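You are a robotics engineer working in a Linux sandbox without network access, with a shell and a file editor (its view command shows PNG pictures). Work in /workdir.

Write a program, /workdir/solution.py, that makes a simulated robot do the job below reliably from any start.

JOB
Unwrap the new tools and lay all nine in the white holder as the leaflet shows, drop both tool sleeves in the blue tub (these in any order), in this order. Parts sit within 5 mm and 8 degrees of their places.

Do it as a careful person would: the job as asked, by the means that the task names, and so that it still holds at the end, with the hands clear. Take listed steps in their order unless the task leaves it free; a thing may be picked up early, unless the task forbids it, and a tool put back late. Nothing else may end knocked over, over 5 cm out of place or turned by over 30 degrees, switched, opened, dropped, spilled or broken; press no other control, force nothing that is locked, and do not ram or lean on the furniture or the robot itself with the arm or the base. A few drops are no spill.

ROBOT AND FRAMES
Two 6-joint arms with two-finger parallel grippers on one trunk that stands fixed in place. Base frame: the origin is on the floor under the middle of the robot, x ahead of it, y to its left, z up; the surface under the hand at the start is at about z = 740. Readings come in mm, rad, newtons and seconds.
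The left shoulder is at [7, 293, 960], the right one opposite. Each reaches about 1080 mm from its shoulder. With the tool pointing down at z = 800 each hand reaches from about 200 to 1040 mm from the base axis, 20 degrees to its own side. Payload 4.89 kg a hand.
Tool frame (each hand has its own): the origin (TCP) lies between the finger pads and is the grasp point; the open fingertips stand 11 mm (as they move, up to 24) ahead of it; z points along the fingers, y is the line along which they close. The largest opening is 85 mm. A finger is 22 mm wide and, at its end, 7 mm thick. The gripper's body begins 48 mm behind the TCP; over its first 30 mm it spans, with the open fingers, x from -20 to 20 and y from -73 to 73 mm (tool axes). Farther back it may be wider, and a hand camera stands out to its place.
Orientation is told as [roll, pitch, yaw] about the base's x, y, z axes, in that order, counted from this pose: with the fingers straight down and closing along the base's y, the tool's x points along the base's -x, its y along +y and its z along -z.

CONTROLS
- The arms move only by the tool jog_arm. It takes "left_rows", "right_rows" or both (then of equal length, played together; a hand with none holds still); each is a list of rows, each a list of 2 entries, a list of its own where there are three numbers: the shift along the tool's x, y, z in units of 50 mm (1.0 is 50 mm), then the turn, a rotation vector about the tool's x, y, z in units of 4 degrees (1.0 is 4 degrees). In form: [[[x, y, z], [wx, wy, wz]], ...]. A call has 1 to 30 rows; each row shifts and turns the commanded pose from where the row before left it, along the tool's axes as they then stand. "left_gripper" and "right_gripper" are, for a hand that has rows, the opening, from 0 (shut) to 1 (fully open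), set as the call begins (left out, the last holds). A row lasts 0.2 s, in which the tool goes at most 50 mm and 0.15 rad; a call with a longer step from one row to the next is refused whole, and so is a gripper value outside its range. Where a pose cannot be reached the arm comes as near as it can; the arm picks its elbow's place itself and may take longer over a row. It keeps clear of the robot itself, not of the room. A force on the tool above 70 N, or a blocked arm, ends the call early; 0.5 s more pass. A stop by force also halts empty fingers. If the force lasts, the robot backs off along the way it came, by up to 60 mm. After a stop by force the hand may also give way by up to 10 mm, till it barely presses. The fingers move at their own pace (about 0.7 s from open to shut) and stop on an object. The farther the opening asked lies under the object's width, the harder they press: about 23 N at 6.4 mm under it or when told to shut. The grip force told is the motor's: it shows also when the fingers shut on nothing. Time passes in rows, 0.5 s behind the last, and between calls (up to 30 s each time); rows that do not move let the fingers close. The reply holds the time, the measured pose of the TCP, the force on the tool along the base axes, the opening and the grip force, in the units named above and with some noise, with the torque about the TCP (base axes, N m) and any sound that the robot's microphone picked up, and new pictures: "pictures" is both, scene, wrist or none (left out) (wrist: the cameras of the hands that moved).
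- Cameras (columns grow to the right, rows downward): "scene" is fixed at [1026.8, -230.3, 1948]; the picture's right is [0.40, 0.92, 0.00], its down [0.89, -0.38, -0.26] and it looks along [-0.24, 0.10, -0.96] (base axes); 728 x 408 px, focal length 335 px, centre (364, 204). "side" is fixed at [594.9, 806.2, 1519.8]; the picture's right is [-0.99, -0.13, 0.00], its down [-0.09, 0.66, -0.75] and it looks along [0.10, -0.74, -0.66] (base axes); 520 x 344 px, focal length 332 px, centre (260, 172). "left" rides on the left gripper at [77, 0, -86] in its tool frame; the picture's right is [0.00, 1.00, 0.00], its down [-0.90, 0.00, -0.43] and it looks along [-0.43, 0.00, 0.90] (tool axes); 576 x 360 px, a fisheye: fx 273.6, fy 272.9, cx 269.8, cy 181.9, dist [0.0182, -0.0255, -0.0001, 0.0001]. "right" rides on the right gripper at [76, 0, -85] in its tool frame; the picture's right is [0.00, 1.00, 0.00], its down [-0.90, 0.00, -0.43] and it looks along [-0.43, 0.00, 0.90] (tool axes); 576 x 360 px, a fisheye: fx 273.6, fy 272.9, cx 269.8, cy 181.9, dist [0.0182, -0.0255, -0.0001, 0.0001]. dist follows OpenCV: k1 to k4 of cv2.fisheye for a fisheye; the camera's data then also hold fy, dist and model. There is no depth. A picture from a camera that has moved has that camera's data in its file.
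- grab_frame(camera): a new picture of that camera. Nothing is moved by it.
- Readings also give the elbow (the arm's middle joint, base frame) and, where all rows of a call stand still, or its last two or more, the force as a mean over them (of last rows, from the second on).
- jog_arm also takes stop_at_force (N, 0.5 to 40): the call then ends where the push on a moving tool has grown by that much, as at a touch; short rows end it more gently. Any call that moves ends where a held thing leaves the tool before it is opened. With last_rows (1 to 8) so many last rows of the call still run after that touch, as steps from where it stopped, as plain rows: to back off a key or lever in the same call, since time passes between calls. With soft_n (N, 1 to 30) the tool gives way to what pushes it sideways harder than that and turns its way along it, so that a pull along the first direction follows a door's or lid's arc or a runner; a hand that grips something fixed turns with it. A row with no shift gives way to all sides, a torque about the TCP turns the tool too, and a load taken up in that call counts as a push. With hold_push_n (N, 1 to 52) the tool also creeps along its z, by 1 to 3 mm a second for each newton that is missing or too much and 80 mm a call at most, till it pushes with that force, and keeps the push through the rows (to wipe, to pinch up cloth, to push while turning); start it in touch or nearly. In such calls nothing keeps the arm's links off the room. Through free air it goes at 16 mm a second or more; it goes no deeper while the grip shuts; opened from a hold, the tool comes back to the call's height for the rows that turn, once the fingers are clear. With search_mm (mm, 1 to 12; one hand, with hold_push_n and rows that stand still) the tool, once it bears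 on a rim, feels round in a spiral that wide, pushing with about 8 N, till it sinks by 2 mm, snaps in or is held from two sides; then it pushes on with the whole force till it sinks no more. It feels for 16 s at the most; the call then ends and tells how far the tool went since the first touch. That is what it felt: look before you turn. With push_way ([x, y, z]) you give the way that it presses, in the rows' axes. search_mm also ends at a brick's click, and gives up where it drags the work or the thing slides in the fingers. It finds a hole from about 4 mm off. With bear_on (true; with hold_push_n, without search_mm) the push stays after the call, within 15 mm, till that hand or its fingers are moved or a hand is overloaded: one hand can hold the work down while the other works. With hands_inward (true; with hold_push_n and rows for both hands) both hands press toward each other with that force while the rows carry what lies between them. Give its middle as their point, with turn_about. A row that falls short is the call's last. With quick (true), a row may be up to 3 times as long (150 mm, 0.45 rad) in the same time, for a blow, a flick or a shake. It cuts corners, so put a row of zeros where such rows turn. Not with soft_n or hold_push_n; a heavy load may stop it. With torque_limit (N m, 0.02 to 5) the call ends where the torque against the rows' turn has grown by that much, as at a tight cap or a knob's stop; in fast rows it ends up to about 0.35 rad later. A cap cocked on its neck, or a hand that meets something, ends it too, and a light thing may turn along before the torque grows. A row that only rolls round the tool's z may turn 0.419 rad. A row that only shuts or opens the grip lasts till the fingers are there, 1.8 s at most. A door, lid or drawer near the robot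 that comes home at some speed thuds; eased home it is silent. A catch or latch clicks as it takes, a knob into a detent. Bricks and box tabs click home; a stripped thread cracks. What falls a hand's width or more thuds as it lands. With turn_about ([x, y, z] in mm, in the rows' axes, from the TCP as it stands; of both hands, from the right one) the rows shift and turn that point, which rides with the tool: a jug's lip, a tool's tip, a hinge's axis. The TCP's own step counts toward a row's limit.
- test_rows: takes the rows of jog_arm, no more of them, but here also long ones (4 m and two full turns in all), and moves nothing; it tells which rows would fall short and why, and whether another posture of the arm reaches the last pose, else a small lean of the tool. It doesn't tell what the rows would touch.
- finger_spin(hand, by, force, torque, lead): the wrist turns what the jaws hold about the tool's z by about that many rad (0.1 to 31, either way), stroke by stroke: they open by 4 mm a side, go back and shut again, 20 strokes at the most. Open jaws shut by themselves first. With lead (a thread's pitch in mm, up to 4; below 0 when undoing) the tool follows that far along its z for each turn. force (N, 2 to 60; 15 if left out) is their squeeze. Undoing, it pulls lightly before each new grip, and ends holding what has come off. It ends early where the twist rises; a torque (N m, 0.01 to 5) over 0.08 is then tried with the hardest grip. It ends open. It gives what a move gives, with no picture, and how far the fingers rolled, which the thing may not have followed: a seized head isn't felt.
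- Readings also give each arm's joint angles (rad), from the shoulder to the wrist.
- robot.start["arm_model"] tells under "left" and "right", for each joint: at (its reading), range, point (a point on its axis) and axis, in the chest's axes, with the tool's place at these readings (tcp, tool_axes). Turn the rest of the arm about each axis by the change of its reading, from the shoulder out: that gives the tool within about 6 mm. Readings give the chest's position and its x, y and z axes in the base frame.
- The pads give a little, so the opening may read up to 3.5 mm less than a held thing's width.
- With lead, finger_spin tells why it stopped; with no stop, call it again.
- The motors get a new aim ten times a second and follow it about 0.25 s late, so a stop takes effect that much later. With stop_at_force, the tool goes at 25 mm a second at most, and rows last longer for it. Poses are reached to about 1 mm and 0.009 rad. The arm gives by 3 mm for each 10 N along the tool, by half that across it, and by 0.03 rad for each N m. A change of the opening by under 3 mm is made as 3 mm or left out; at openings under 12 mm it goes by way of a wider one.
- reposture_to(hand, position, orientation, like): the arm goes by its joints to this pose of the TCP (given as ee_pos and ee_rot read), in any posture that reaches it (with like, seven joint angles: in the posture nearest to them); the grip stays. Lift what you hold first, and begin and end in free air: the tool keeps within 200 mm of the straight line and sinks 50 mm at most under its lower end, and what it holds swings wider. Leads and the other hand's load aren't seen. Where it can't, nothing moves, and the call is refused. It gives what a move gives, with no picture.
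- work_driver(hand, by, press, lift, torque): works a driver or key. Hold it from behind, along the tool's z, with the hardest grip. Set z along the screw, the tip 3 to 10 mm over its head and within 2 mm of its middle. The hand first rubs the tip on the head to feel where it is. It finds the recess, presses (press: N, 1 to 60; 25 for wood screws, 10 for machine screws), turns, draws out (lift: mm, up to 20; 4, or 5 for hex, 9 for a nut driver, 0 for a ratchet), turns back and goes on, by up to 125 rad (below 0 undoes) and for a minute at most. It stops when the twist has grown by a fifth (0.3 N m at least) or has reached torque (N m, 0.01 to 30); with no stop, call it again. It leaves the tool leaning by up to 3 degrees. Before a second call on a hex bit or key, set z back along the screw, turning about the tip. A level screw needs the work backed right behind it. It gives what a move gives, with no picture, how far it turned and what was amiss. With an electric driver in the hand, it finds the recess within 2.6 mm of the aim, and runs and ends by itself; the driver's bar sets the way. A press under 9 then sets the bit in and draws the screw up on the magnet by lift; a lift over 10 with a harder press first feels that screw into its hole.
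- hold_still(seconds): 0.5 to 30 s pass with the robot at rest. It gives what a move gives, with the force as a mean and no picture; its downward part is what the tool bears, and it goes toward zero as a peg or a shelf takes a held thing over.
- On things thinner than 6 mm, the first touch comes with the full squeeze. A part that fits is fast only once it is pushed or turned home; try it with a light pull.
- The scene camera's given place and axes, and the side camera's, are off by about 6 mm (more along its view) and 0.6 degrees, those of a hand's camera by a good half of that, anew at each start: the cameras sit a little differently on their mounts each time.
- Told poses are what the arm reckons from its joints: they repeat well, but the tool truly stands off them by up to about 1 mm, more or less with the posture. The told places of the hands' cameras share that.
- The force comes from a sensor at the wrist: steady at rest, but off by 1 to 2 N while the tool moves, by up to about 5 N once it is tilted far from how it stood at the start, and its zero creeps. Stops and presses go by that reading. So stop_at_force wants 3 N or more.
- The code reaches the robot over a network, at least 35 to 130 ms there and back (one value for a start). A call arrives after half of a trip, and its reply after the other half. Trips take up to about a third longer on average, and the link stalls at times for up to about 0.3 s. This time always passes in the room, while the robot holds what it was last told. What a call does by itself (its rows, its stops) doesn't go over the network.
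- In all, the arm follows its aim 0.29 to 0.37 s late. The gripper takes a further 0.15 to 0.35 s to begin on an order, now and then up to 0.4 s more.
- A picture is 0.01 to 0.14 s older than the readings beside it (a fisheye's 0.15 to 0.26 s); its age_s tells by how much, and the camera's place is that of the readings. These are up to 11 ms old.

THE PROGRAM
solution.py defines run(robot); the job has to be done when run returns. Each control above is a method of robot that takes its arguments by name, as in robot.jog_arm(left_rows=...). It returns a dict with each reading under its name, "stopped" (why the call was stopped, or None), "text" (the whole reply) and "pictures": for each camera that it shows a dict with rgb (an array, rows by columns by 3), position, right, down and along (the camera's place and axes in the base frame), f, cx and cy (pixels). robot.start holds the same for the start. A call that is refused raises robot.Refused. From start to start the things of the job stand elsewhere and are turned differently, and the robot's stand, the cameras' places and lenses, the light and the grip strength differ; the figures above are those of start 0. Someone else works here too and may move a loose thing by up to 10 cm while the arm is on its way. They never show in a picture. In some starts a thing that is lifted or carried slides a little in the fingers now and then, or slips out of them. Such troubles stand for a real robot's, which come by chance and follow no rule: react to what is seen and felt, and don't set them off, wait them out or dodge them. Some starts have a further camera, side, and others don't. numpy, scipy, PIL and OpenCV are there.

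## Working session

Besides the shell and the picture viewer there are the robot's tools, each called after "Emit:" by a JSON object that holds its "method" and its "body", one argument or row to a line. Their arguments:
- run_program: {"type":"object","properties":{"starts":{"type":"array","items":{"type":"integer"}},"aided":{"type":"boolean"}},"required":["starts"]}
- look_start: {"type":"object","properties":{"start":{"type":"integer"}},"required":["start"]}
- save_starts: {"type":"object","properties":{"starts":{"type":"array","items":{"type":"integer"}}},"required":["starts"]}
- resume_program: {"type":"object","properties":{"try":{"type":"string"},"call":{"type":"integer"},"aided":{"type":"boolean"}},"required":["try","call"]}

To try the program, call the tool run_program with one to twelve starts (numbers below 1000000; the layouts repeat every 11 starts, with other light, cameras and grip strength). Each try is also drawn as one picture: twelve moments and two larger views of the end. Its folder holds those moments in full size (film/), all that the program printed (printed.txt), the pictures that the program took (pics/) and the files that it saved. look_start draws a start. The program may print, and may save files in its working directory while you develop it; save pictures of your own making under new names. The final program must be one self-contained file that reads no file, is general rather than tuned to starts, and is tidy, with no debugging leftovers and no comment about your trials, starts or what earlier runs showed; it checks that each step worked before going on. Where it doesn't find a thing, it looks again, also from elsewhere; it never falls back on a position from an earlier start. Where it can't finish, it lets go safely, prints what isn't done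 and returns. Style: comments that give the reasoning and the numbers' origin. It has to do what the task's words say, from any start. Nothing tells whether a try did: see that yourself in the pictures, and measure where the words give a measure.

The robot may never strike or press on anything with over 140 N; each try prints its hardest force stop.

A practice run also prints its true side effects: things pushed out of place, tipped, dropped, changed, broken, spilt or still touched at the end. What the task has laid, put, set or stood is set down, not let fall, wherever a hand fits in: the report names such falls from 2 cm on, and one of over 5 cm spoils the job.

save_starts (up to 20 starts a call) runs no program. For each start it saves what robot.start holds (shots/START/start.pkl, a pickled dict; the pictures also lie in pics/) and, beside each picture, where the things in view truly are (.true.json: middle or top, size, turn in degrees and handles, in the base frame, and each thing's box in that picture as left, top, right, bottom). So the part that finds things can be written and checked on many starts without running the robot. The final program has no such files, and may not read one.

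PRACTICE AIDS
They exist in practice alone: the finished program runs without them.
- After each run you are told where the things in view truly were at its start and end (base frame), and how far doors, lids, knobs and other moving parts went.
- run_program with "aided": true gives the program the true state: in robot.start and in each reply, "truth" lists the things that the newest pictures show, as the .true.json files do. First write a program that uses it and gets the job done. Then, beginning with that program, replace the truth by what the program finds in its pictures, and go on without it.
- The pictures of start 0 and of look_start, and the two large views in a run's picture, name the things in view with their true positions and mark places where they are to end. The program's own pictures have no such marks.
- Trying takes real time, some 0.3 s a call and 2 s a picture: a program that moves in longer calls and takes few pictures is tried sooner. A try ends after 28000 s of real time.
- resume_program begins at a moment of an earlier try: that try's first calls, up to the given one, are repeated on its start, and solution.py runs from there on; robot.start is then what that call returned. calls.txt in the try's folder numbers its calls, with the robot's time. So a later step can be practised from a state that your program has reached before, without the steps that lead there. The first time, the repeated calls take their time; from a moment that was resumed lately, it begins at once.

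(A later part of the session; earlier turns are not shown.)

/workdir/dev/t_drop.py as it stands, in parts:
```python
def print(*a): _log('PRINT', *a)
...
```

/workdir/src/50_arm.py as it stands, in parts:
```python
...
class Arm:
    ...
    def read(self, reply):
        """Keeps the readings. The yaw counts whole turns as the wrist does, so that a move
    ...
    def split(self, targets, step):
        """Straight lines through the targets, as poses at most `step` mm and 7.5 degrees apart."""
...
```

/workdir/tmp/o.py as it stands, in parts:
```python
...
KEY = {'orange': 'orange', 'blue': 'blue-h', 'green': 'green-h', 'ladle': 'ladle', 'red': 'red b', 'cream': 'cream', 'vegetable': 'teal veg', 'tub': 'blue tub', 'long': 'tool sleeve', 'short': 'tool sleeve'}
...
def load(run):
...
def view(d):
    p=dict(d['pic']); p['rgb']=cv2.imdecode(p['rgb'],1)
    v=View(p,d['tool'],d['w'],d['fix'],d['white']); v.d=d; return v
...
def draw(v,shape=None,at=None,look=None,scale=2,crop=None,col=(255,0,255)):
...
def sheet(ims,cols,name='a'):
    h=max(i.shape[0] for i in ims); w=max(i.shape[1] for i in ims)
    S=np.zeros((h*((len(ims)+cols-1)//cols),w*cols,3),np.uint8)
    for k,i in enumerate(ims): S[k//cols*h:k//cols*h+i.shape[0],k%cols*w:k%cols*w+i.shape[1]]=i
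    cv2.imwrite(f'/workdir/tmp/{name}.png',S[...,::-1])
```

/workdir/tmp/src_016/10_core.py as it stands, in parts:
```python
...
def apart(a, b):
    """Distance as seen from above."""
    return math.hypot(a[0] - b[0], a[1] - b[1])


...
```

Emit:
{"method": "run_program", "body": {
  "starts": [44,45,46,47,48,49,50,51,52,54],
  "aided": true
}}

```text
start 44: the program ran to its end; ended at 859 s after 565 calls; force stops 0; side effects: none; picture: runs/018_start44/film.png
truly, at the start (base frame, mm): blue-handled pot brush middle [620.0, 331.0, 754.0], turned 87.0 degrees; green-handled pot brush middle [740.0, 350.0, 754.0], turned 90.0 degrees; orange-handled pot brush middle [881.0, 369.0, 754.0], turned 84.0 degrees; gravy ladle middle [613.0, -492.0, 746.0], turned 90.0 degrees; cream basting brush middle [709.0, -440.0, 746.0], turned 89.0 degrees; red basting brush middle [785.0, -510.0, 746.0], turned 84.0 degrees; teal vegetable brush middle [941.0, -345.0, 752.0], turned 175.0 degrees; teal vegetable brush middle [895.0, -474.0, 752.0], turned -117.0 degrees; teal vegetable brush middle [1063.0, -536.0, 752.0], turned 40.0 degrees; tool sleeve middle [613.0, -505.0, 746.0]; blue tub middle [1054.0, -187.0, 777.0], turned -163.0 degrees; tool sleeve middle [713.0, -474.0, 746.0]
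truly, at the end (base frame, mm): blue-handled pot brush middle [708.0, 65.0, 766.0], turned 0.0 degrees; green-handled pot brush middle [709.0, -31.0, 766.0], turned 0.0 degrees; orange-handled pot brush middle [706.0, 161.0, 766.0], turned 1.0 degrees; gravy ladle middle [698.0, -117.0, 770.0], turned 0.0 degrees; cream basting brush middle [732.0, -244.0, 763.0], turned -1.0 degrees; red basting brush middle [732.0, -183.0, 763.0], turned 0.0 degrees; teal vegetable brush middle [793.0, -309.0, 762.0], turned 180.0 degrees; teal vegetable brush middle [615.0, -307.0, 762.0], turned -180.0 degrees; teal vegetable brush middle [705.0, -307.0, 762.0], turned 3.0 degrees; tool sleeve middle [569.0, -956.0, 756.0]; blue tub middle [1054.0, -187.0, 777.0], turned -163.0 degrees; tool sleeve middle [688.0, -824.0, 750.0]
[] 6

start 45: the program ran to its end; ended at 1387 s after 990 calls; force stops 0; side effects: none; picture: runs/018_start45/film.png
truly, at the start (base frame, mm): blue-handled pot brush middle [567.0, 490.0, 754.0], turned 89.0 degrees; green-handled pot brush middle [683.0, 519.0, 754.0], turned 82.0 degrees; orange-handled pot brush middle [810.0, 521.0, 754.0], turned 87.0 degrees; gravy ladle middle [563.0, -342.0, 746.0], turned 90.0 degrees; red basting brush middle [738.0, -344.0, 746.0], turned 84.0 degrees; teal vegetable brush middle [841.0, -271.0, 752.0], turned 25.0 degrees; teal vegetable brush middle [920.0, -478.0, 752.0], turned 164.0 degrees; teal vegetable brush middle [749.0, -470.0, 752.0], turned -178.0 degrees; tool sleeve middle [563.0, -355.0, 746.0]; blue tub middle [1020.0, -62.0, 777.0], turned -12.0 degrees; tool sleeve middle [663.0, -324.0, 745.0]
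truly, at the end (base frame, mm): blue-handled pot brush middle [656.0, 216.0, 766.0], turned 0.0 degrees; green-handled pot brush middle [655.0, 120.0, 779.0], turned 0.0 degrees; orange-handled pot brush middle [656.0, 313.0, 766.0], turned 0.0 degrees; gravy ladle middle [648.0, 33.0, 770.0], turned 1.0 degrees; cream basting brush middle [682.0, -93.0, 763.0], turned 1.0 degrees; red basting brush middle [681.0, -33.0, 763.0], turned 0.0 degrees; teal vegetable brush middle [567.0, -157.0, 762.0], turned 0.0 degrees; teal vegetable brush middle [655.0, -158.0, 762.0], turned -180.0 degrees; teal vegetable brush middle [744.0, -158.0, 762.0], turned -180.0 degrees; tool sleeve middle [530.0, -812.0, 751.0]; blue tub middle [1020.0, -62.0, 777.0], turned -12.0 degrees; tool sleeve middle [653.0, -671.0, 753.0]; tea towel middle [842.0, -618.0, 760.0], its own corners [[954.0, -693.0, 769.0], [954.0, -544.0, 745.0], [741.0, -544.0, 745.0], [732.0, -689.0, 764.0]], 25% lying open; white towel tub middle [843.0, -620.0, 765.0], turned -90.0 degrees
['laying the green pot brush'] 4

start 46: the program ran to its end; ended at 1590 s after 1113 calls; force stops 0; side effects: none; picture: runs/018_start46/film.png
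truly, at the start (base frame, mm): blue-handled pot brush middle [611.0, 526.0, 754.0], turned 98.0 degrees; green-handled pot brush middle [729.0, 491.0, 754.0], turned 89.0 degrees; orange-handled pot brush middle [853.0, 483.0, 754.0], turned 86.0 degrees; gravy ladle middle [613.0, -343.0, 746.0], turned 90.0 degrees; cream basting brush middle [712.0, -302.0, 746.0], turned 86.0 degrees; red basting brush middle [828.0, -292.0, 746.0], turned 77.0 degrees; teal vegetable brush middle [1008.0, -242.0, 752.0], turned -53.0 degrees; teal vegetable brush middle [936.0, -418.0, 752.0], turned -29.0 degrees; teal vegetable brush middle [767.0, -450.0, 752.0], turned 169.0 degrees; tool sleeve middle [613.0, -355.0, 746.0]; blue tub middle [931.0, -37.0, 777.0], turned -90.0 degrees; tool sleeve middle [713.0, -325.0, 745.0]
truly, at the end (base frame, mm): blue-handled pot brush middle [707.0, 214.0, 766.0], turned 0.0 degrees; green-handled pot brush middle [743.0, 154.0, 766.0], turned -28.0 degrees; orange-handled pot brush middle [708.0, 311.0, 766.0], turned -1.0 degrees; gravy ladle middle [701.0, 34.0, 770.0], turned 0.0 degrees; cream basting brush middle [732.0, -94.0, 763.0], turned 0.0 degrees; red basting brush middle [731.0, -33.0, 763.0], turned 0.0 degrees; teal vegetable brush middle [615.0, -157.0, 762.0], turned 0.0 degrees; teal vegetable brush middle [705.0, -158.0, 762.0], turned 1.0 degrees; teal vegetable brush middle [794.0, -159.0, 762.0], turned -180.0 degrees; tool sleeve middle [575.0, -810.0, 749.0]; blue tub middle [937.0, -41.0, 777.0], turned -92.0 degrees; tool sleeve middle [683.0, -676.0, 751.0]
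['laying the green pot brush'] 9

start 47: the program ran to its end; ended at 985 s after 640 calls; force stops 0; side effects: none; picture: runs/018_start47/film.png
truly, at the start (base frame, mm): blue-handled pot brush middle [673.0, 591.0, 754.0], turned 88.0 degrees; green-handled pot brush middle [786.0, 546.0, 754.0], turned 84.0 degrees; orange-handled pot brush middle [917.0, 496.0, 754.0], turned 85.0 degrees; gravy ladle middle [663.0, -293.0, 746.0], turned 90.0 degrees; cream basting brush middle [902.0, -433.0, 746.0], turned 8.0 degrees; red basting brush middle [827.0, -249.0, 746.0], turned 87.0 degrees; teal vegetable brush middle [930.0, -197.0, 752.0], turned -174.0 degrees; teal vegetable brush middle [1024.0, -260.0, 752.0], turned 102.0 degrees; teal vegetable brush middle [1056.0, -389.0, 752.0], turned -134.0 degrees; tool sleeve middle [663.0, -305.0, 746.0]; blue tub middle [1039.0, -9.0, 777.0], turned -100.0 degrees; tool sleeve middle [763.0, -275.0, 745.0]
truly, at the end (base frame, mm): blue-handled pot brush middle [759.0, 265.0, 766.0], turned 1.0 degrees; green-handled pot brush middle [759.0, 169.0, 766.0], turned 1.0 degrees; orange-handled pot brush middle [757.0, 364.0, 766.0], turned 2.0 degrees; gravy ladle middle [747.0, 83.0, 771.0], turned -1.0 degrees; cream basting brush middle [782.0, -44.0, 763.0], turned 0.0 degrees; red basting brush middle [785.0, 16.0, 763.0], turned -1.0 degrees; teal vegetable brush middle [843.0, -108.0, 762.0], turned -180.0 degrees; teal vegetable brush middle [755.0, -109.0, 762.0], turned -180.0 degrees; teal vegetable brush middle [666.0, -109.0, 762.0], turned -180.0 degrees; tool sleeve middle [639.0, -759.0, 754.0]; blue tub middle [1039.0, -9.0, 777.0], turned -100.0 degrees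; tool sleeve middle [763.0, -275.0, 745.0]
[] 8

start 48: the program ran to its end; ended at 1485 s after 1056 calls; force stops 0; side effects: none; picture: runs/018_start48/film.png
truly, at the start (base frame, mm): blue-handled pot brush middle [505.0, 470.0, 754.0], turned 87.0 degrees; green-handled pot brush middle [617.0, 519.0, 754.0], turned 89.0 degrees; orange-handled pot brush middle [807.0, 458.0, 754.0], turned 95.0 degrees; gravy ladle middle [513.0, -343.0, 746.0], turned 90.0 degrees; cream basting brush middle [615.0, -307.0, 746.0], turned 85.0 degrees; red basting brush middle [698.0, -315.0, 746.0], turned 91.0 degrees; teal vegetable brush middle [928.0, -278.0, 752.0], turned 166.0 degrees; teal vegetable brush middle [791.0, -356.0, 752.0], turned 78.0 degrees; teal vegetable brush middle [738.0, -458.0, 752.0], turned -88.0 degrees; tool sleeve middle [513.0, -355.0, 746.0]; blue tub middle [936.0, -147.0, 777.0], turned -176.0 degrees; tool sleeve middle [613.0, -325.0, 745.0]; tea towel middle [791.0, -618.0, 760.0], its own corners [[904.0, -693.0, 769.0], [904.0, -544.0, 745.0], [690.0, -544.0, 745.0], [682.0, -689.0, 764.0]], 25% lying open
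truly, at the end (base frame, mm): blue-handled pot brush middle [610.0, 216.0, 766.0], turned 0.0 degrees; green-handled pot brush middle [609.0, 120.0, 766.0], turned 0.0 degrees; orange-handled pot brush middle [608.0, 311.0, 766.0], turned 0.0 degrees; gravy ladle middle [557.0, -70.0, 755.0], turned 20.0 degrees; cream basting brush middle [632.0, -94.0, 763.0], turned 0.0 degrees; red basting brush middle [629.0, -33.0, 780.0], turned 1.0 degrees; teal vegetable brush middle [604.0, -159.0, 762.0], turned -180.0 degrees; teal vegetable brush middle [516.0, -159.0, 762.0], turned 0.0 degrees; teal vegetable brush middle [694.0, -159.0, 762.0], turned 0.0 degrees; tool sleeve middle [488.0, -809.0, 753.0]; blue tub middle [936.0, -147.0, 777.0], turned -176.0 degrees; tool sleeve middle [592.0, -667.0, 755.0]; tea towel middle [791.0, -618.0, 760.0], its own corners [[904.0, -693.0, 769.0], [904.0, -544.0, 745.0], [690.0, -544.0, 745.0], [682.0, -689.0, 764.0]], 25% lying open; white towel tub middle [793.0, -620.0, 765.0], turned -90.0 degrees
['laying the ladle', 'laying the red basting brush'] 6

start 49: the program ran to its end; ended at 1317 s after 766 calls; force stops 0; side effects: none; picture: runs/018_start49/film.png
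truly, at the start (base frame, mm): blue-handled pot brush middle [609.0, 498.0, 754.0], turned 94.0 degrees; green-handled pot brush middle [734.0, 533.0, 754.0], turned 98.0 degrees; orange-handled pot brush middle [849.0, 514.0, 754.0], turned 92.0 degrees; gravy ladle middle [613.0, -343.0, 746.0], turned 90.0 degrees; cream basting brush middle [744.0, -458.0, 746.0], turned -170.0 degrees; red basting brush middle [785.0, -307.0, 746.0], turned 100.0 degrees; teal vegetable brush middle [937.0, -293.0, 752.0], turned -7.0 degrees; teal vegetable brush middle [885.0, -462.0, 752.0], turned -179.0 degrees; teal vegetable brush middle [968.0, -370.0, 752.0], turned 175.0 degrees; tool sleeve middle [613.0, -355.0, 746.0]; blue tub middle [1081.0, -132.0, 777.0], turned 160.0 degrees; tool sleeve middle [713.0, -325.0, 745.0]
truly, at the end (base frame, mm): blue-handled pot brush middle [709.0, 215.0, 766.0], turned 0.0 degrees; green-handled pot brush middle [709.0, 118.0, 766.0], turned 0.0 degrees; orange-handled pot brush middle [709.0, 311.0, 766.0], turned 0.0 degrees; gravy ladle middle [699.0, 33.0, 770.0], turned 0.0 degrees; cream basting brush middle [731.0, -353.0, 746.0], turned -109.0 degrees; red basting brush middle [731.0, -34.0, 763.0], turned 1.0 degrees; teal vegetable brush middle [731.0, -264.0, 752.0], turned 37.0 degrees; teal vegetable brush middle [704.0, -158.0, 762.0], turned 180.0 degrees; teal vegetable brush middle [793.0, -159.0, 762.0], turned -179.0 degrees; tool sleeve middle [584.0, -808.0, 748.0]; blue tub middle [1081.0, -132.0, 777.0], turned 160.0 degrees; tool sleeve middle [701.0, -327.0, 743.0]
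['laying the cream basting brush', 'laying the vegetable brush 3'] 6

start 50: the program ran to its end; ended at 957 s after 626 calls; force stops 0; side effects: none; picture: runs/018_start50/film.png
truly, at the start (base frame, mm): blue-handled pot brush middle [653.0, 348.0, 754.0], turned 91.0 degrees; green-handled pot brush middle [788.0, 346.0, 754.0], turned 96.0 degrees; orange-handled pot brush middle [913.0, 312.0, 754.0], turned 97.0 degrees; gravy ladle middle [663.0, -492.0, 746.0], turned 90.0 degrees; red basting brush middle [867.0, -469.0, 746.0], turned 73.0 degrees; teal vegetable brush middle [1041.0, -552.0, 752.0], turned 174.0 degrees; teal vegetable brush middle [1004.0, -437.0, 752.0], turned 172.0 degrees; teal vegetable brush middle [957.0, -554.0, 752.0], turned 96.0 degrees; tool sleeve middle [663.0, -505.0, 746.0]; blue tub middle [1112.0, -251.0, 777.0], turned -154.0 degrees; tool sleeve middle [763.0, -482.0, 745.0]
truly, at the end (base frame, mm): blue-handled pot brush middle [758.0, 65.0, 766.0], turned 0.0 degrees; green-handled pot brush middle [759.0, -30.0, 766.0], turned 0.0 degrees; orange-handled pot brush middle [760.0, 163.0, 766.0], turned 0.0 degrees; gravy ladle middle [749.0, -117.0, 770.0], turned 0.0 degrees; cream basting brush middle [784.0, -245.0, 763.0], turned 0.0 degrees; red basting brush middle [781.0, -183.0, 763.0], turned 0.0 degrees; teal vegetable brush middle [843.0, -309.0, 762.0], turned -180.0 degrees; teal vegetable brush middle [754.0, -309.0, 762.0], turned -180.0 degrees; teal vegetable brush middle [665.0, -309.0, 762.0], turned -180.0 degrees; tool sleeve middle [627.0, -963.0, 755.0]; blue tub middle [1112.0, -251.0, 777.0], turned -154.0 degrees; tool sleeve middle [721.0, -821.0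, 752.0]
[] 5

start 51: the program ran to its end; ended at 853 s after 553 calls; force stops 0; side effects: none; picture: runs/018_start51/film.png
truly, at the start (base frame, mm): blue-handled pot brush middle [662.0, 581.0, 754.0], turned 82.0 degrees; green-handled pot brush middle [784.0, 591.0, 754.0], turned 96.0 degrees; orange-handled pot brush middle [901.0, 530.0, 754.0], turned 94.0 degrees; gravy ladle middle [663.0, -293.0, 746.0], turned 90.0 degrees; cream basting brush middle [765.0, -245.0, 746.0], turned 94.0 degrees; red basting brush middle [894.0, -198.0, 746.0], turned 176.0 degrees; teal vegetable brush middle [1046.0, -199.0, 752.0], turned -36.0 degrees; teal vegetable brush middle [1021.0, -314.0, 752.0], turned 174.0 degrees; teal vegetable brush middle [890.0, -321.0, 752.0], turned -16.0 degrees; tool sleeve middle [663.0, -305.0, 746.0]; blue tub middle [982.0, -2.0, 777.0], turned -91.0 degrees; tool sleeve middle [762.0, -275.0, 746.0]
truly, at the end (base frame, mm): blue-handled pot brush middle [759.0, 265.0, 766.0], turned 0.0 degrees; green-handled pot brush middle [759.0, 170.0, 766.0], turned 0.0 degrees; orange-handled pot brush middle [759.0, 363.0, 766.0], turned 2.0 degrees; gravy ladle middle [748.0, 83.0, 770.0], turned 0.0 degrees; cream basting brush middle [782.0, -44.0, 763.0], turned 0.0 degrees; red basting brush middle [781.0, 17.0, 763.0], turned 0.0 degrees; teal vegetable brush middle [666.0, -108.0, 762.0], turned 0.0 degrees; teal vegetable brush middle [754.0, -109.0, 762.0], turned 180.0 degrees; teal vegetable brush middle [844.0, -109.0, 762.0], turned 0.0 degrees; tool sleeve middle [628.0, -758.0, 751.0]; blue tub middle [982.0, -2.0, 777.0], turned -91.0 degrees; tool sleeve middle [753.0, -628.0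, 753.0]
[] 4

start 52: the program ran to its end; ended at 1694 s after 1277 calls; force stops 0; side effects: none; picture: runs/018_start52/film.png
truly, at the start (base frame, mm): blue-handled pot brush middle [557.0, 397.0, 754.0], turned 101.0 degrees; green-handled pot brush middle [687.0, 375.0, 754.0], turned 83.0 degrees; orange-handled pot brush middle [799.0, 414.0, 754.0], turned 92.0 degrees; gravy ladle middle [563.0, -443.0, 746.0], turned 90.0 degrees; cream basting brush middle [946.0, -402.0, 746.0], turned -84.0 degrees; red basting brush middle [694.0, -563.0, 746.0], turned 16.0 degrees; teal vegetable brush middle [746.0, -372.0, 752.0], turned 176.0 degrees; teal vegetable brush middle [824.0, -467.0, 752.0], turned 26.0 degrees; teal vegetable brush middle [940.0, -554.0, 752.0], turned 54.0 degrees; tool sleeve middle [563.0, -455.0, 746.0]; blue tub middle [890.0, -165.0, 777.0], turned -93.0 degrees; tool sleeve middle [663.0, -425.0, 745.0]
truly, at the end (base frame, mm): blue-handled pot brush middle [657.0, 113.0, 766.0], turned -2.0 degrees; green-handled pot brush middle [659.0, 19.0, 766.0], turned 0.0 degrees; orange-handled pot brush middle [657.0, 210.0, 766.0], turned 0.0 degrees; gravy ladle middle [649.0, -67.0, 770.0], turned 0.0 degrees; cream basting brush middle [681.0, -193.0, 763.0], turned 0.0 degrees; red basting brush middle [692.0, -238.0, 762.0], turned -18.0 degrees; teal vegetable brush middle [653.0, -259.0, 762.0], turned 173.0 degrees; teal vegetable brush middle [778.0, -302.0, 761.0], turned 9.0 degrees; teal vegetable brush middle [566.0, -258.0, 762.0], turned 0.0 degrees; tool sleeve middle [533.0, -909.0, 750.0]; blue tub middle [891.0, -165.0, 777.0], turned -92.0 degrees; tool sleeve middle [666.0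, -424.0, 744.0]
['laying the red basting brush', 'laying the vegetable brush 1', 'laying the vegetable brush 2'] 8

start 54: the program ran to its end; ended at 1846 s after 1253 calls; force stops 0; side effects: none; picture: runs/018_start54/film.png
truly, at the start (base frame, mm): blue-handled pot brush middle [573.0, 485.0, 754.0], turned 92.0 degrees; green-handled pot brush middle [693.0, 513.0, 754.0], turned 87.0 degrees; orange-handled pot brush middle [803.0, 490.0, 754.0], turned 85.0 degrees; gravy ladle middle [563.0, -343.0, 746.0], turned 90.0 degrees; cream basting brush middle [753.0, -448.0, 746.0], turned 3.0 degrees; red basting brush middle [738.0, -313.0, 746.0], turned 86.0 degrees; teal vegetable brush middle [822.0, -247.0, 752.0], turned -82.0 degrees; teal vegetable brush middle [913.0, -248.0, 752.0], turned -164.0 degrees; teal vegetable brush middle [905.0, -444.0, 752.0], turned 102.0 degrees; tool sleeve middle [563.0, -355.0, 746.0]; blue tub middle [890.0, -55.0, 777.0], turned -90.0 degrees; tool sleeve middle [663.0, -325.0, 745.0]
truly, at the end (base frame, mm): blue-handled pot brush middle [659.0, 215.0, 766.0], turned 0.0 degrees; green-handled pot brush middle [658.0, 118.0, 766.0], turned 0.0 degrees; orange-handled pot brush middle [657.0, 312.0, 766.0], turned 0.0 degrees; gravy ladle middle [631.0, -137.0, 758.0], turned 36.0 degrees; cream basting brush middle [721.0, -297.0, 746.0], turned -3.0 degrees; red basting brush middle [684.0, -34.0, 763.0], turned 0.0 degrees; teal vegetable brush middle [744.0, -158.0, 762.0], turned 0.0 degrees; teal vegetable brush middle [653.0, -250.0, 752.0], turned -173.0 degrees; teal vegetable brush middle [567.0, -159.0, 771.0], turned 179.0 degrees; tool sleeve middle [546.0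, -811.0, 756.0]; blue tub middle [890.0, -55.0, 777.0], turned -90.0 degrees; tool sleeve middle [654.0, -323.0, 745.0]; tea towel middle [841.0, -618.0, 760.0], its own corners [[954.0, -693.0, 769.0], [954.0, -544.0, 745.0], [740.0, -544.0, 745.0], [732.0, -689.0, 764.0]], 25% lying open
['laying the ladle', 'laying the cream basting brush', 'laying the vegetable brush 2'] 6
```

```bash
cd /workdir
cat > tmp/story.py <<'EOF'
import sys,re
run,name=sys.argv[1],sys.argv[2]; mx=int(sys.argv[3]) if len(sys.argv)>3 else 9
out=[];cur=None
def sh(s): return re.sub(r'(-?\d+)\.\d+',r'\1',s).replace(', ',',').replace('-0,','0,')
for l in open(f'/workdir/runs/{run}/log.txt'):
    m=re.match(r'\s*([\d.]+)\s+\d+ (c\d+)\s+(.*)',l)
    if not m: continue
    t,c,b=m.groups()
    if b.startswith('> lay '):
        cur=None
        if name in b: cur=[f'{float(t):.0f}s {c} #{b.split()[-1]}']; out.append(cur)
    elif cur is not None:
        if b.startswith('spot') and name in b: cur.append('seen'+sh(b[b.index('['):] if '[' in b else ' None').replace(' ERR ','E'))
        elif b.startswith('< inspect') and 'tub' not in cur[-1]: cur.append(b.split(',')[-1].rstrip(')'))
        elif b.startswith('> pick'): cur.append('pick'+sh(b[b.index('grip['):][4:]))
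        elif b.startswith('> fetch'): cur.append('FETCH')
        elif b.startswith('> survey'): cur.append('survey')
        elif b.startswith('feel'): cur.append('f'+sh(b.split()[-1]))
        elif b.startswith('grip 0 '): cur.append('g'+b.split()[-1])
        elif b.startswith(('DROP','FORCE','SHORT')): cur.append(sh(b)[:5])
        elif b.startswith('PRINT') and 'test drop' not in b: cur.append('!'+b[20:55])
for c in out[:mx]: print(' '.join(c))
EOF
for x in "45 green 5" "46 green 6" "48 ladle 4" "48 red 4" "49 cream 5" ; do set -- $x; echo "== $x"; python3 tmp/story.py 018_start$1 $2 $3 | cut -c1-260; done
```

```text
== 45 green 5
261s c153 #0 seen[683,517,753,0,-4,81]E[-1,0,0,0,-0] v39 pick[683,517,767,0,0,81] f0 g18.0 DROP 
285s c163 #1 seen[668,197,776,-3,-7,93]E[-1,-2,-5,74,-0] seen[666,197,783,-10,-9,94]E[0,0,1,72,0] v42 FETCH pick[669,148,788,0,24,-85] f0 g19.6 f34
322s c183 #2 seen[828,362,753,0,-4,94]E[0,0,-14,86,-0] seen[828,362,754,0,-4,94]E[0,0,-14,86,-0] v45 pick[828,362,767,0,0,94] f0 g17.7 f10
353s c199 #3 seen[657,117,775,0,-3,-1]E[1,-1,-3,87,-1] v47 pick[657,117,789,0,0,-1] f0 g17.7 f18 f16 f14 f11
391s c230 #4 seen[654,118,775,0,-3,-1]E[2,-1,-3,86,-1] v53 pick[654,118,789,0,0,-1] f1 g17.7 f20 f18 f20 f18 f16 f15
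== 46 green 6
544s c396 #0 seen[729,490,753,0,-4,88]E[0,0,0,0,-0] v84 pick[729,490,767,0,0,88] f0 g18.1 DROP 
566s c406 #1 seen[744,155,768,8,-5,331]E[1,-1,2,2,-0] seen[744,156,766,-8,-4,331]E[1,-1,0,2,0] v87 FETCH !there is no way to take the green p
582s c420 #2 seen[744,156,767,-10,-5,331]E[0,-1,1,1,0] v89 FETCH !there is no way to take the green p
591s c428 #3 seen[744,156,767,-10,-5,331]E[0,-1,1,1,0] v91 FETCH !there is no way to take the green p
600s c436 #4 seen[744,156,766,-8,-5,331]E[0,-1,0,1,0] v93 FETCH !there is no way to take the green p
609s c444 #5 seen[744,156,767,-9,-5,331]E[1,-1,1,1,0] v95 FETCH !there is no way to take the green p
== 48 ladle 4
334s c202 #0 seen[513,-356,744,0,-13,89]E[-1,-1,-1,0,-0] v48 pick[513,-356,765,0,0,89] f0 g16.0 DROP 
359s c213 #1 seen[562,-68,754,3,-13,24]E[0,0,-1,0,-1] seen[563,-69,756,-7,-14,25]E[0,-2,0,-1,-0] v51 FETCH pick[543,-79,802,0,-64,25] f1 g0.0 !the fingers did not get hold of the
382s c230 #2 seen[563,-69,755,-3,-13,25]E[0,-1,0,0,-0] v53 FETCH pick[525,-87,802,0,-64,25] f0 g0.0 !the fingers did not get hold of the
403s c241 #3 seen[563,-68,755,-4,-13,25]E[1,-1,0,0,-0] v55 FETCH pick[509,-94,786,0,-56,25] f0 g0.0 !the fingers did not get hold of the
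== 48 red 4
480s c285 #0 v63 seen[697,-315,745,0,0,91]E[0,0,-1,0,0] v64 pick[698,-333,765,0,0,91] f0 g19.4 DROP 
505s c298 #1 seen[656,-90,765,9,-7,30]E[-1,-1,0,9,0] seen[655,-90,766,11,-6,30]E[-1,-1,0,10,0] v67 FETCH pick[637,-100,790,0,-8,30] f0 FORCE g0.0 !the fingers did not get hold of the SHORT
530s c315 #2 seen[656,-84,767,15,-7,28]E[0,0,0,12,-0] v69 FETCH pick[629,-107,786,15,8,28] f1 g16.7 !the right arm stopped: stopped in r
548s c327 #3 seen[663,-88,767,17,-1,33]E[0,-1,0,19,0] v71 FETCH pick[632,-109,786,0,0,33] f0 g20.1 f12
== 49 cream 5
471s c295 #0 seen[744,-457,744,0,0,189]E[0,0,-1,0,-0] v67 pick[762,-454,764,0,0,-170] f1 g20.1 DROP 
494s c305 #1 seen[731,-353,746,0,0,251]E[0,0,0,1,0] seen[731,-353,746,0,0,251]E[0,0,0,1,0] v70 FETCH pick[730,-357,801,0,-64,71] f0 g0.0 !the fingers did not get hold of the
521s c322 #2 seen[731,-353,747,1,0,251]E[0,0,1,1,0] v72 FETCH pick[736,-338,801,0,-64,71] f0 g0.0 !the fingers did not get hold of the
547s c333 #3 seen[731,-353,746,0,0,251]E[0,1,0,1,0] v74 FETCH pick[724,-355,805,-15,-64,71] f1 g0.0 !the fingers did not get hold of the
575s c344 #4 seen[732,-353,746,1,0,251]E[0,1,0,1,0] v76 FETCH pick[737,-359,805,15,-64,71] f1 g0.0 !the fingers did not get hold of the
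```

```bash
cd /workdir && python3 - <<'EOF'
exec(open('/workdir/tmp/o.py').read())
ims=[]
for s,name,k in ((45,'green pot brush',6),(46,'green pot brush',6),(48,'ladle',5),(48,'red basting brush',5),(52,'red basting brush',6),(54,'ladle',5)):
    D=load(f'018_start{s}'); S=[d for d in D if d['subject']==name and d['stack']==['lay','inspect'] and d['tool'][2]<930]
    d=S[min(k,len(S)-1)]; ims.append(draw(view(d),scale=0.9)); print(s,name,d['n'],[{k:v for k,v in t.items() if k in('centre','yaw','tilt')} for t in d['truth'] if KEY[name.split()[0]] in t['name']])
sheet(ims,3)
EOF
```

```text
45 green pot brush 45 [{'centre': [828.0, 363.0, 768.0], 'yaw': 95.0, 'tilt': 90}]
46 green pot brush 90 [{'centre': [744.0, 158.0, 766.0], 'yaw': -29.0, 'tilt': 7}]
48 ladle 53 [{'centre': [562.0, -68.0, 756.0], 'yaw': 26.0, 'tilt': 13}]
48 red basting brush 69 [{'centre': [657.0, -84.0, 767.0], 'yaw': 29.0, 'tilt': 20}]
52 red basting brush 72 [{'centre': [688.0, -263.0, 762.0], 'yaw': 13.0, 'tilt': 0}]
54 ladle 57 [{'centre': [609.0, -67.0, 755.0], 'yaw': 10.0, 'tilt': 13}]
```

View /workdir/tmp/a.png

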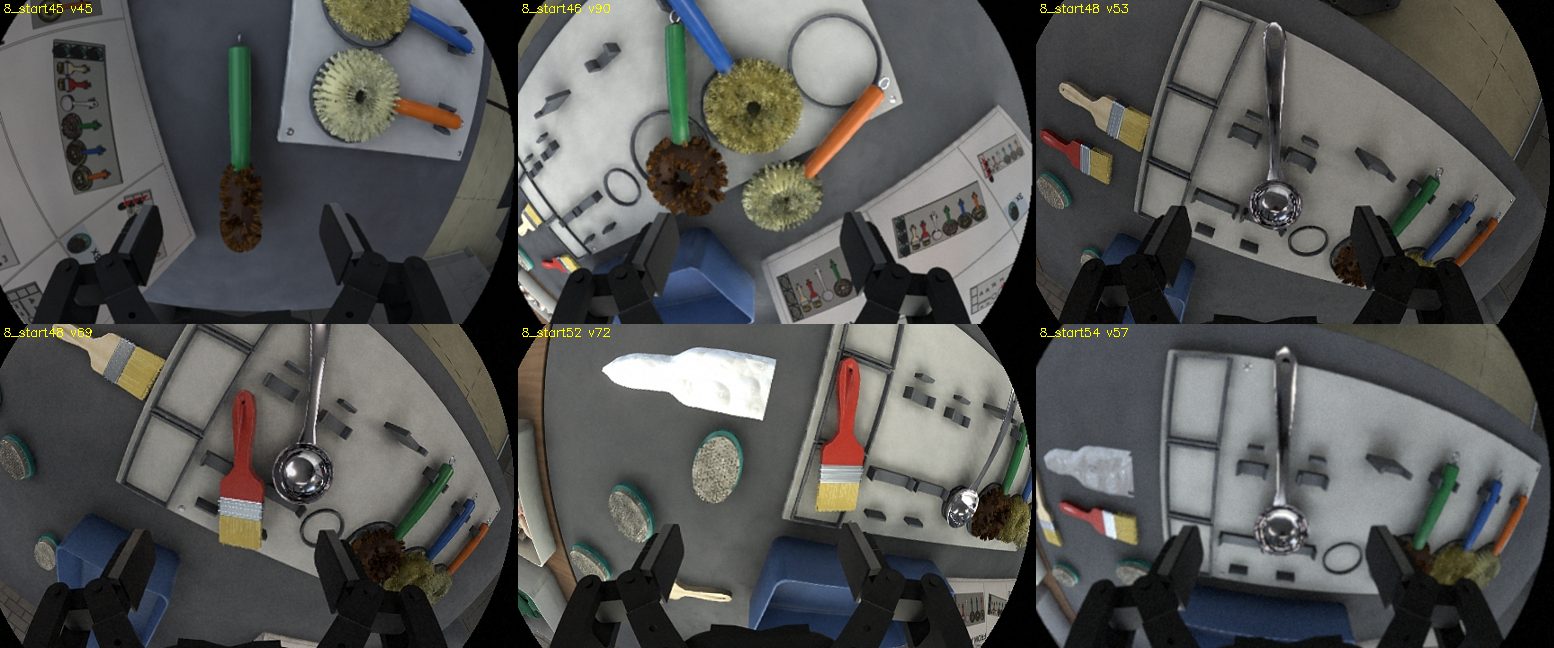

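```bash
cd /workdir && for x in "49 3 5" "52 red 4" "52 1 5" "52 2 4" "54 cream 3" "54 2 4" "54 3 5" ; do set -- $x; n=$2; [ ${#n} = 1 ] && n="brush $n"; echo "== $x"; python3 tmp/story.py 018_start$1 "$n" $3 | sed 's/!the fingers did not get hold of the/!miss/' | cut -c1-200; done; python3 - <<'EOF'
exec(open('/workdir/tmp/o.py').read())
ims=[]
for s,name,k in ((49,'cream basting brush',3),(49,'vegetable brush 3',6),(52,'vegetable brush 2',6),(54,'cream basting brush',5),(54,'vegetable brush 2',6),(54,'vegetable brush 3',99)):
    D=load(f'018_start{s}'); S=[d for d in D if d['subject']==name and d['stack']==['lay','inspect'] and apart(d['tool'],d['seen']['tub'])>100]
    d=S[min(k,len(S)-1)]; ims.append(draw(view(d),scale=0.8)); print(s,name,d['n'],[(t['centre'],t.get('tilt')) for t in d['truth'] if KEY[name.split()[0]] in t['name']])
sheet(ims,3)
EOF
```

```text
== 49 3 5
225s c137 #3 v34
300s c186 #3 v43
466s c289 #3 v65
547s c333 #3 v74 FETCH pick[724,-355,805,-15,-64,71] f1 g0.0 !miss
804s c482 #0 v103 seen[938,-293,750,0,0,172]E[1,0,-1,0,-0] v104 pick[938,-293,769,0,0,-7] f0 g46.2 DROP 
== 52 red 4
486s c305 #0 seen[694,-563,745,0,0,16]E[0,0,0,0,-0] v66 pick[677,-568,765,0,0,16] f0 g20.3 DROP 
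507s c315 #1 seen[688,-263,763,1,1,12]E[0,0,1,1,-0] seen[688,-263,762,2,1,12]E[0,0,0,1,-0] v69 FETCH !there is no way to take the red bas
521s c329 #2 seen[688,-263,762,1,1,12]E[0,0,0,1,-0] v71 FETCH !there is no way to take the red bas
529s c337 #3 seen[688,-263,762,1,1,12]E[0,0,0,1,-0] v73 FETCH !there is no way to take the red bas
== 52 1 5
177s c104 #1 v28 pick[658,218,782,0,0,7] f0 g18.3 f13 f14 f13 f14 f8
245s c156 #1 v38
267s c171 #1 v43 FETCH pick[684,355,770,0,0,84] f1 g17.7 !the left arm stopped: stopped in ro
507s c315 #1 v69 FETCH !there is no way to take the red bas
594s c385 #1 v84
== 52 2 4
217s c140 #2 v35
290s c189 #2 v45 FETCH pick[683,382,769,0,0,-89] f0 g17.7 f10
521s c329 #2 v71 FETCH !there is no way to take the red bas
882s c626 #0 v131 seen[746,-372,751,0,0,174]E[-1,0,-1,0,-1] v132 pick[746,-372,769,0,0,-5] f1 g46.7 DROP 
== 54 cream 3
630s c408 #0 seen[753,-447,745,0,0,2]E[0,0,0,0,-0] v88 pick[735,-448,765,0,0,2] f0 g20.4 DROP 
651s c418 #1 seen[720,-296,746,2,0,357]E[0,0,0,0,0] seen[720,-296,747,2,0,357]E[0,0,1,0,0] v91 FETCH pick[640,-292,802,0,-64,-2] f1 g0.0 !miss
675s c435 #2 seen[720,-296,747,2,0,357]E[0,0,1,0,0] v93 FETCH pick[680,-294,802,0,-64,-2] f0 g0.0 !miss
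== 54 2 4
204s c124 #2 v32 pick[792,500,767,0,0,80] f1 g17.7 f7
279s c167 #2 v39 pick[570,482,767,0,0,-41] f0 g17.7 f7
358s c216 #2 v48 pick[679,436,767,0,0,18] f0 g17.7 f6
545s c352 #2 v77 pick[665,-26,790,0,0,11] f0 g26.4 !miss f27
== 54 3 5
227s c137 #3 v34
303s c180 #3 v41
382s c229 #3 v50
568s c364 #3 v79 pick[666,-21,791,0,0,7] f0 g24.0 !the red basting brush slipped out
695s c446 #3 v95 FETCH pick[660,-293,802,0,-64,-3] f0 g0.0 !miss
49 cream basting brush 70 [([731.0, -353.0, 746.0], 1)]
49 vegetable brush 3 110 [([731.0, -264.0, 752.0], 1), ([704.0, -158.0, 762.0], 0), ([793.0, -159.0, 762.0], 0)]
52 vegetable brush 2 149 [([654.0, -259.0, 762.0], 0), ([757.0, -275.0, 773.0], 10), ([940.0, -554.0, 752.0], 0)]
54 cream basting brush 93 [([721.0, -297.0, 746.0], 0)]
54 vegetable brush 2 116 [([744.0, -158.0, 762.0], 0), ([653.0, -250.0, 752.0], 0), ([905.0, -444.0, 752.0], 0)]
54 vegetable brush 3 273 [([744.0, -158.0, 762.0], 0), ([653.0, -250.0, 752.0], 0), ([567.0, -159.0, 771.0], 20)]
```

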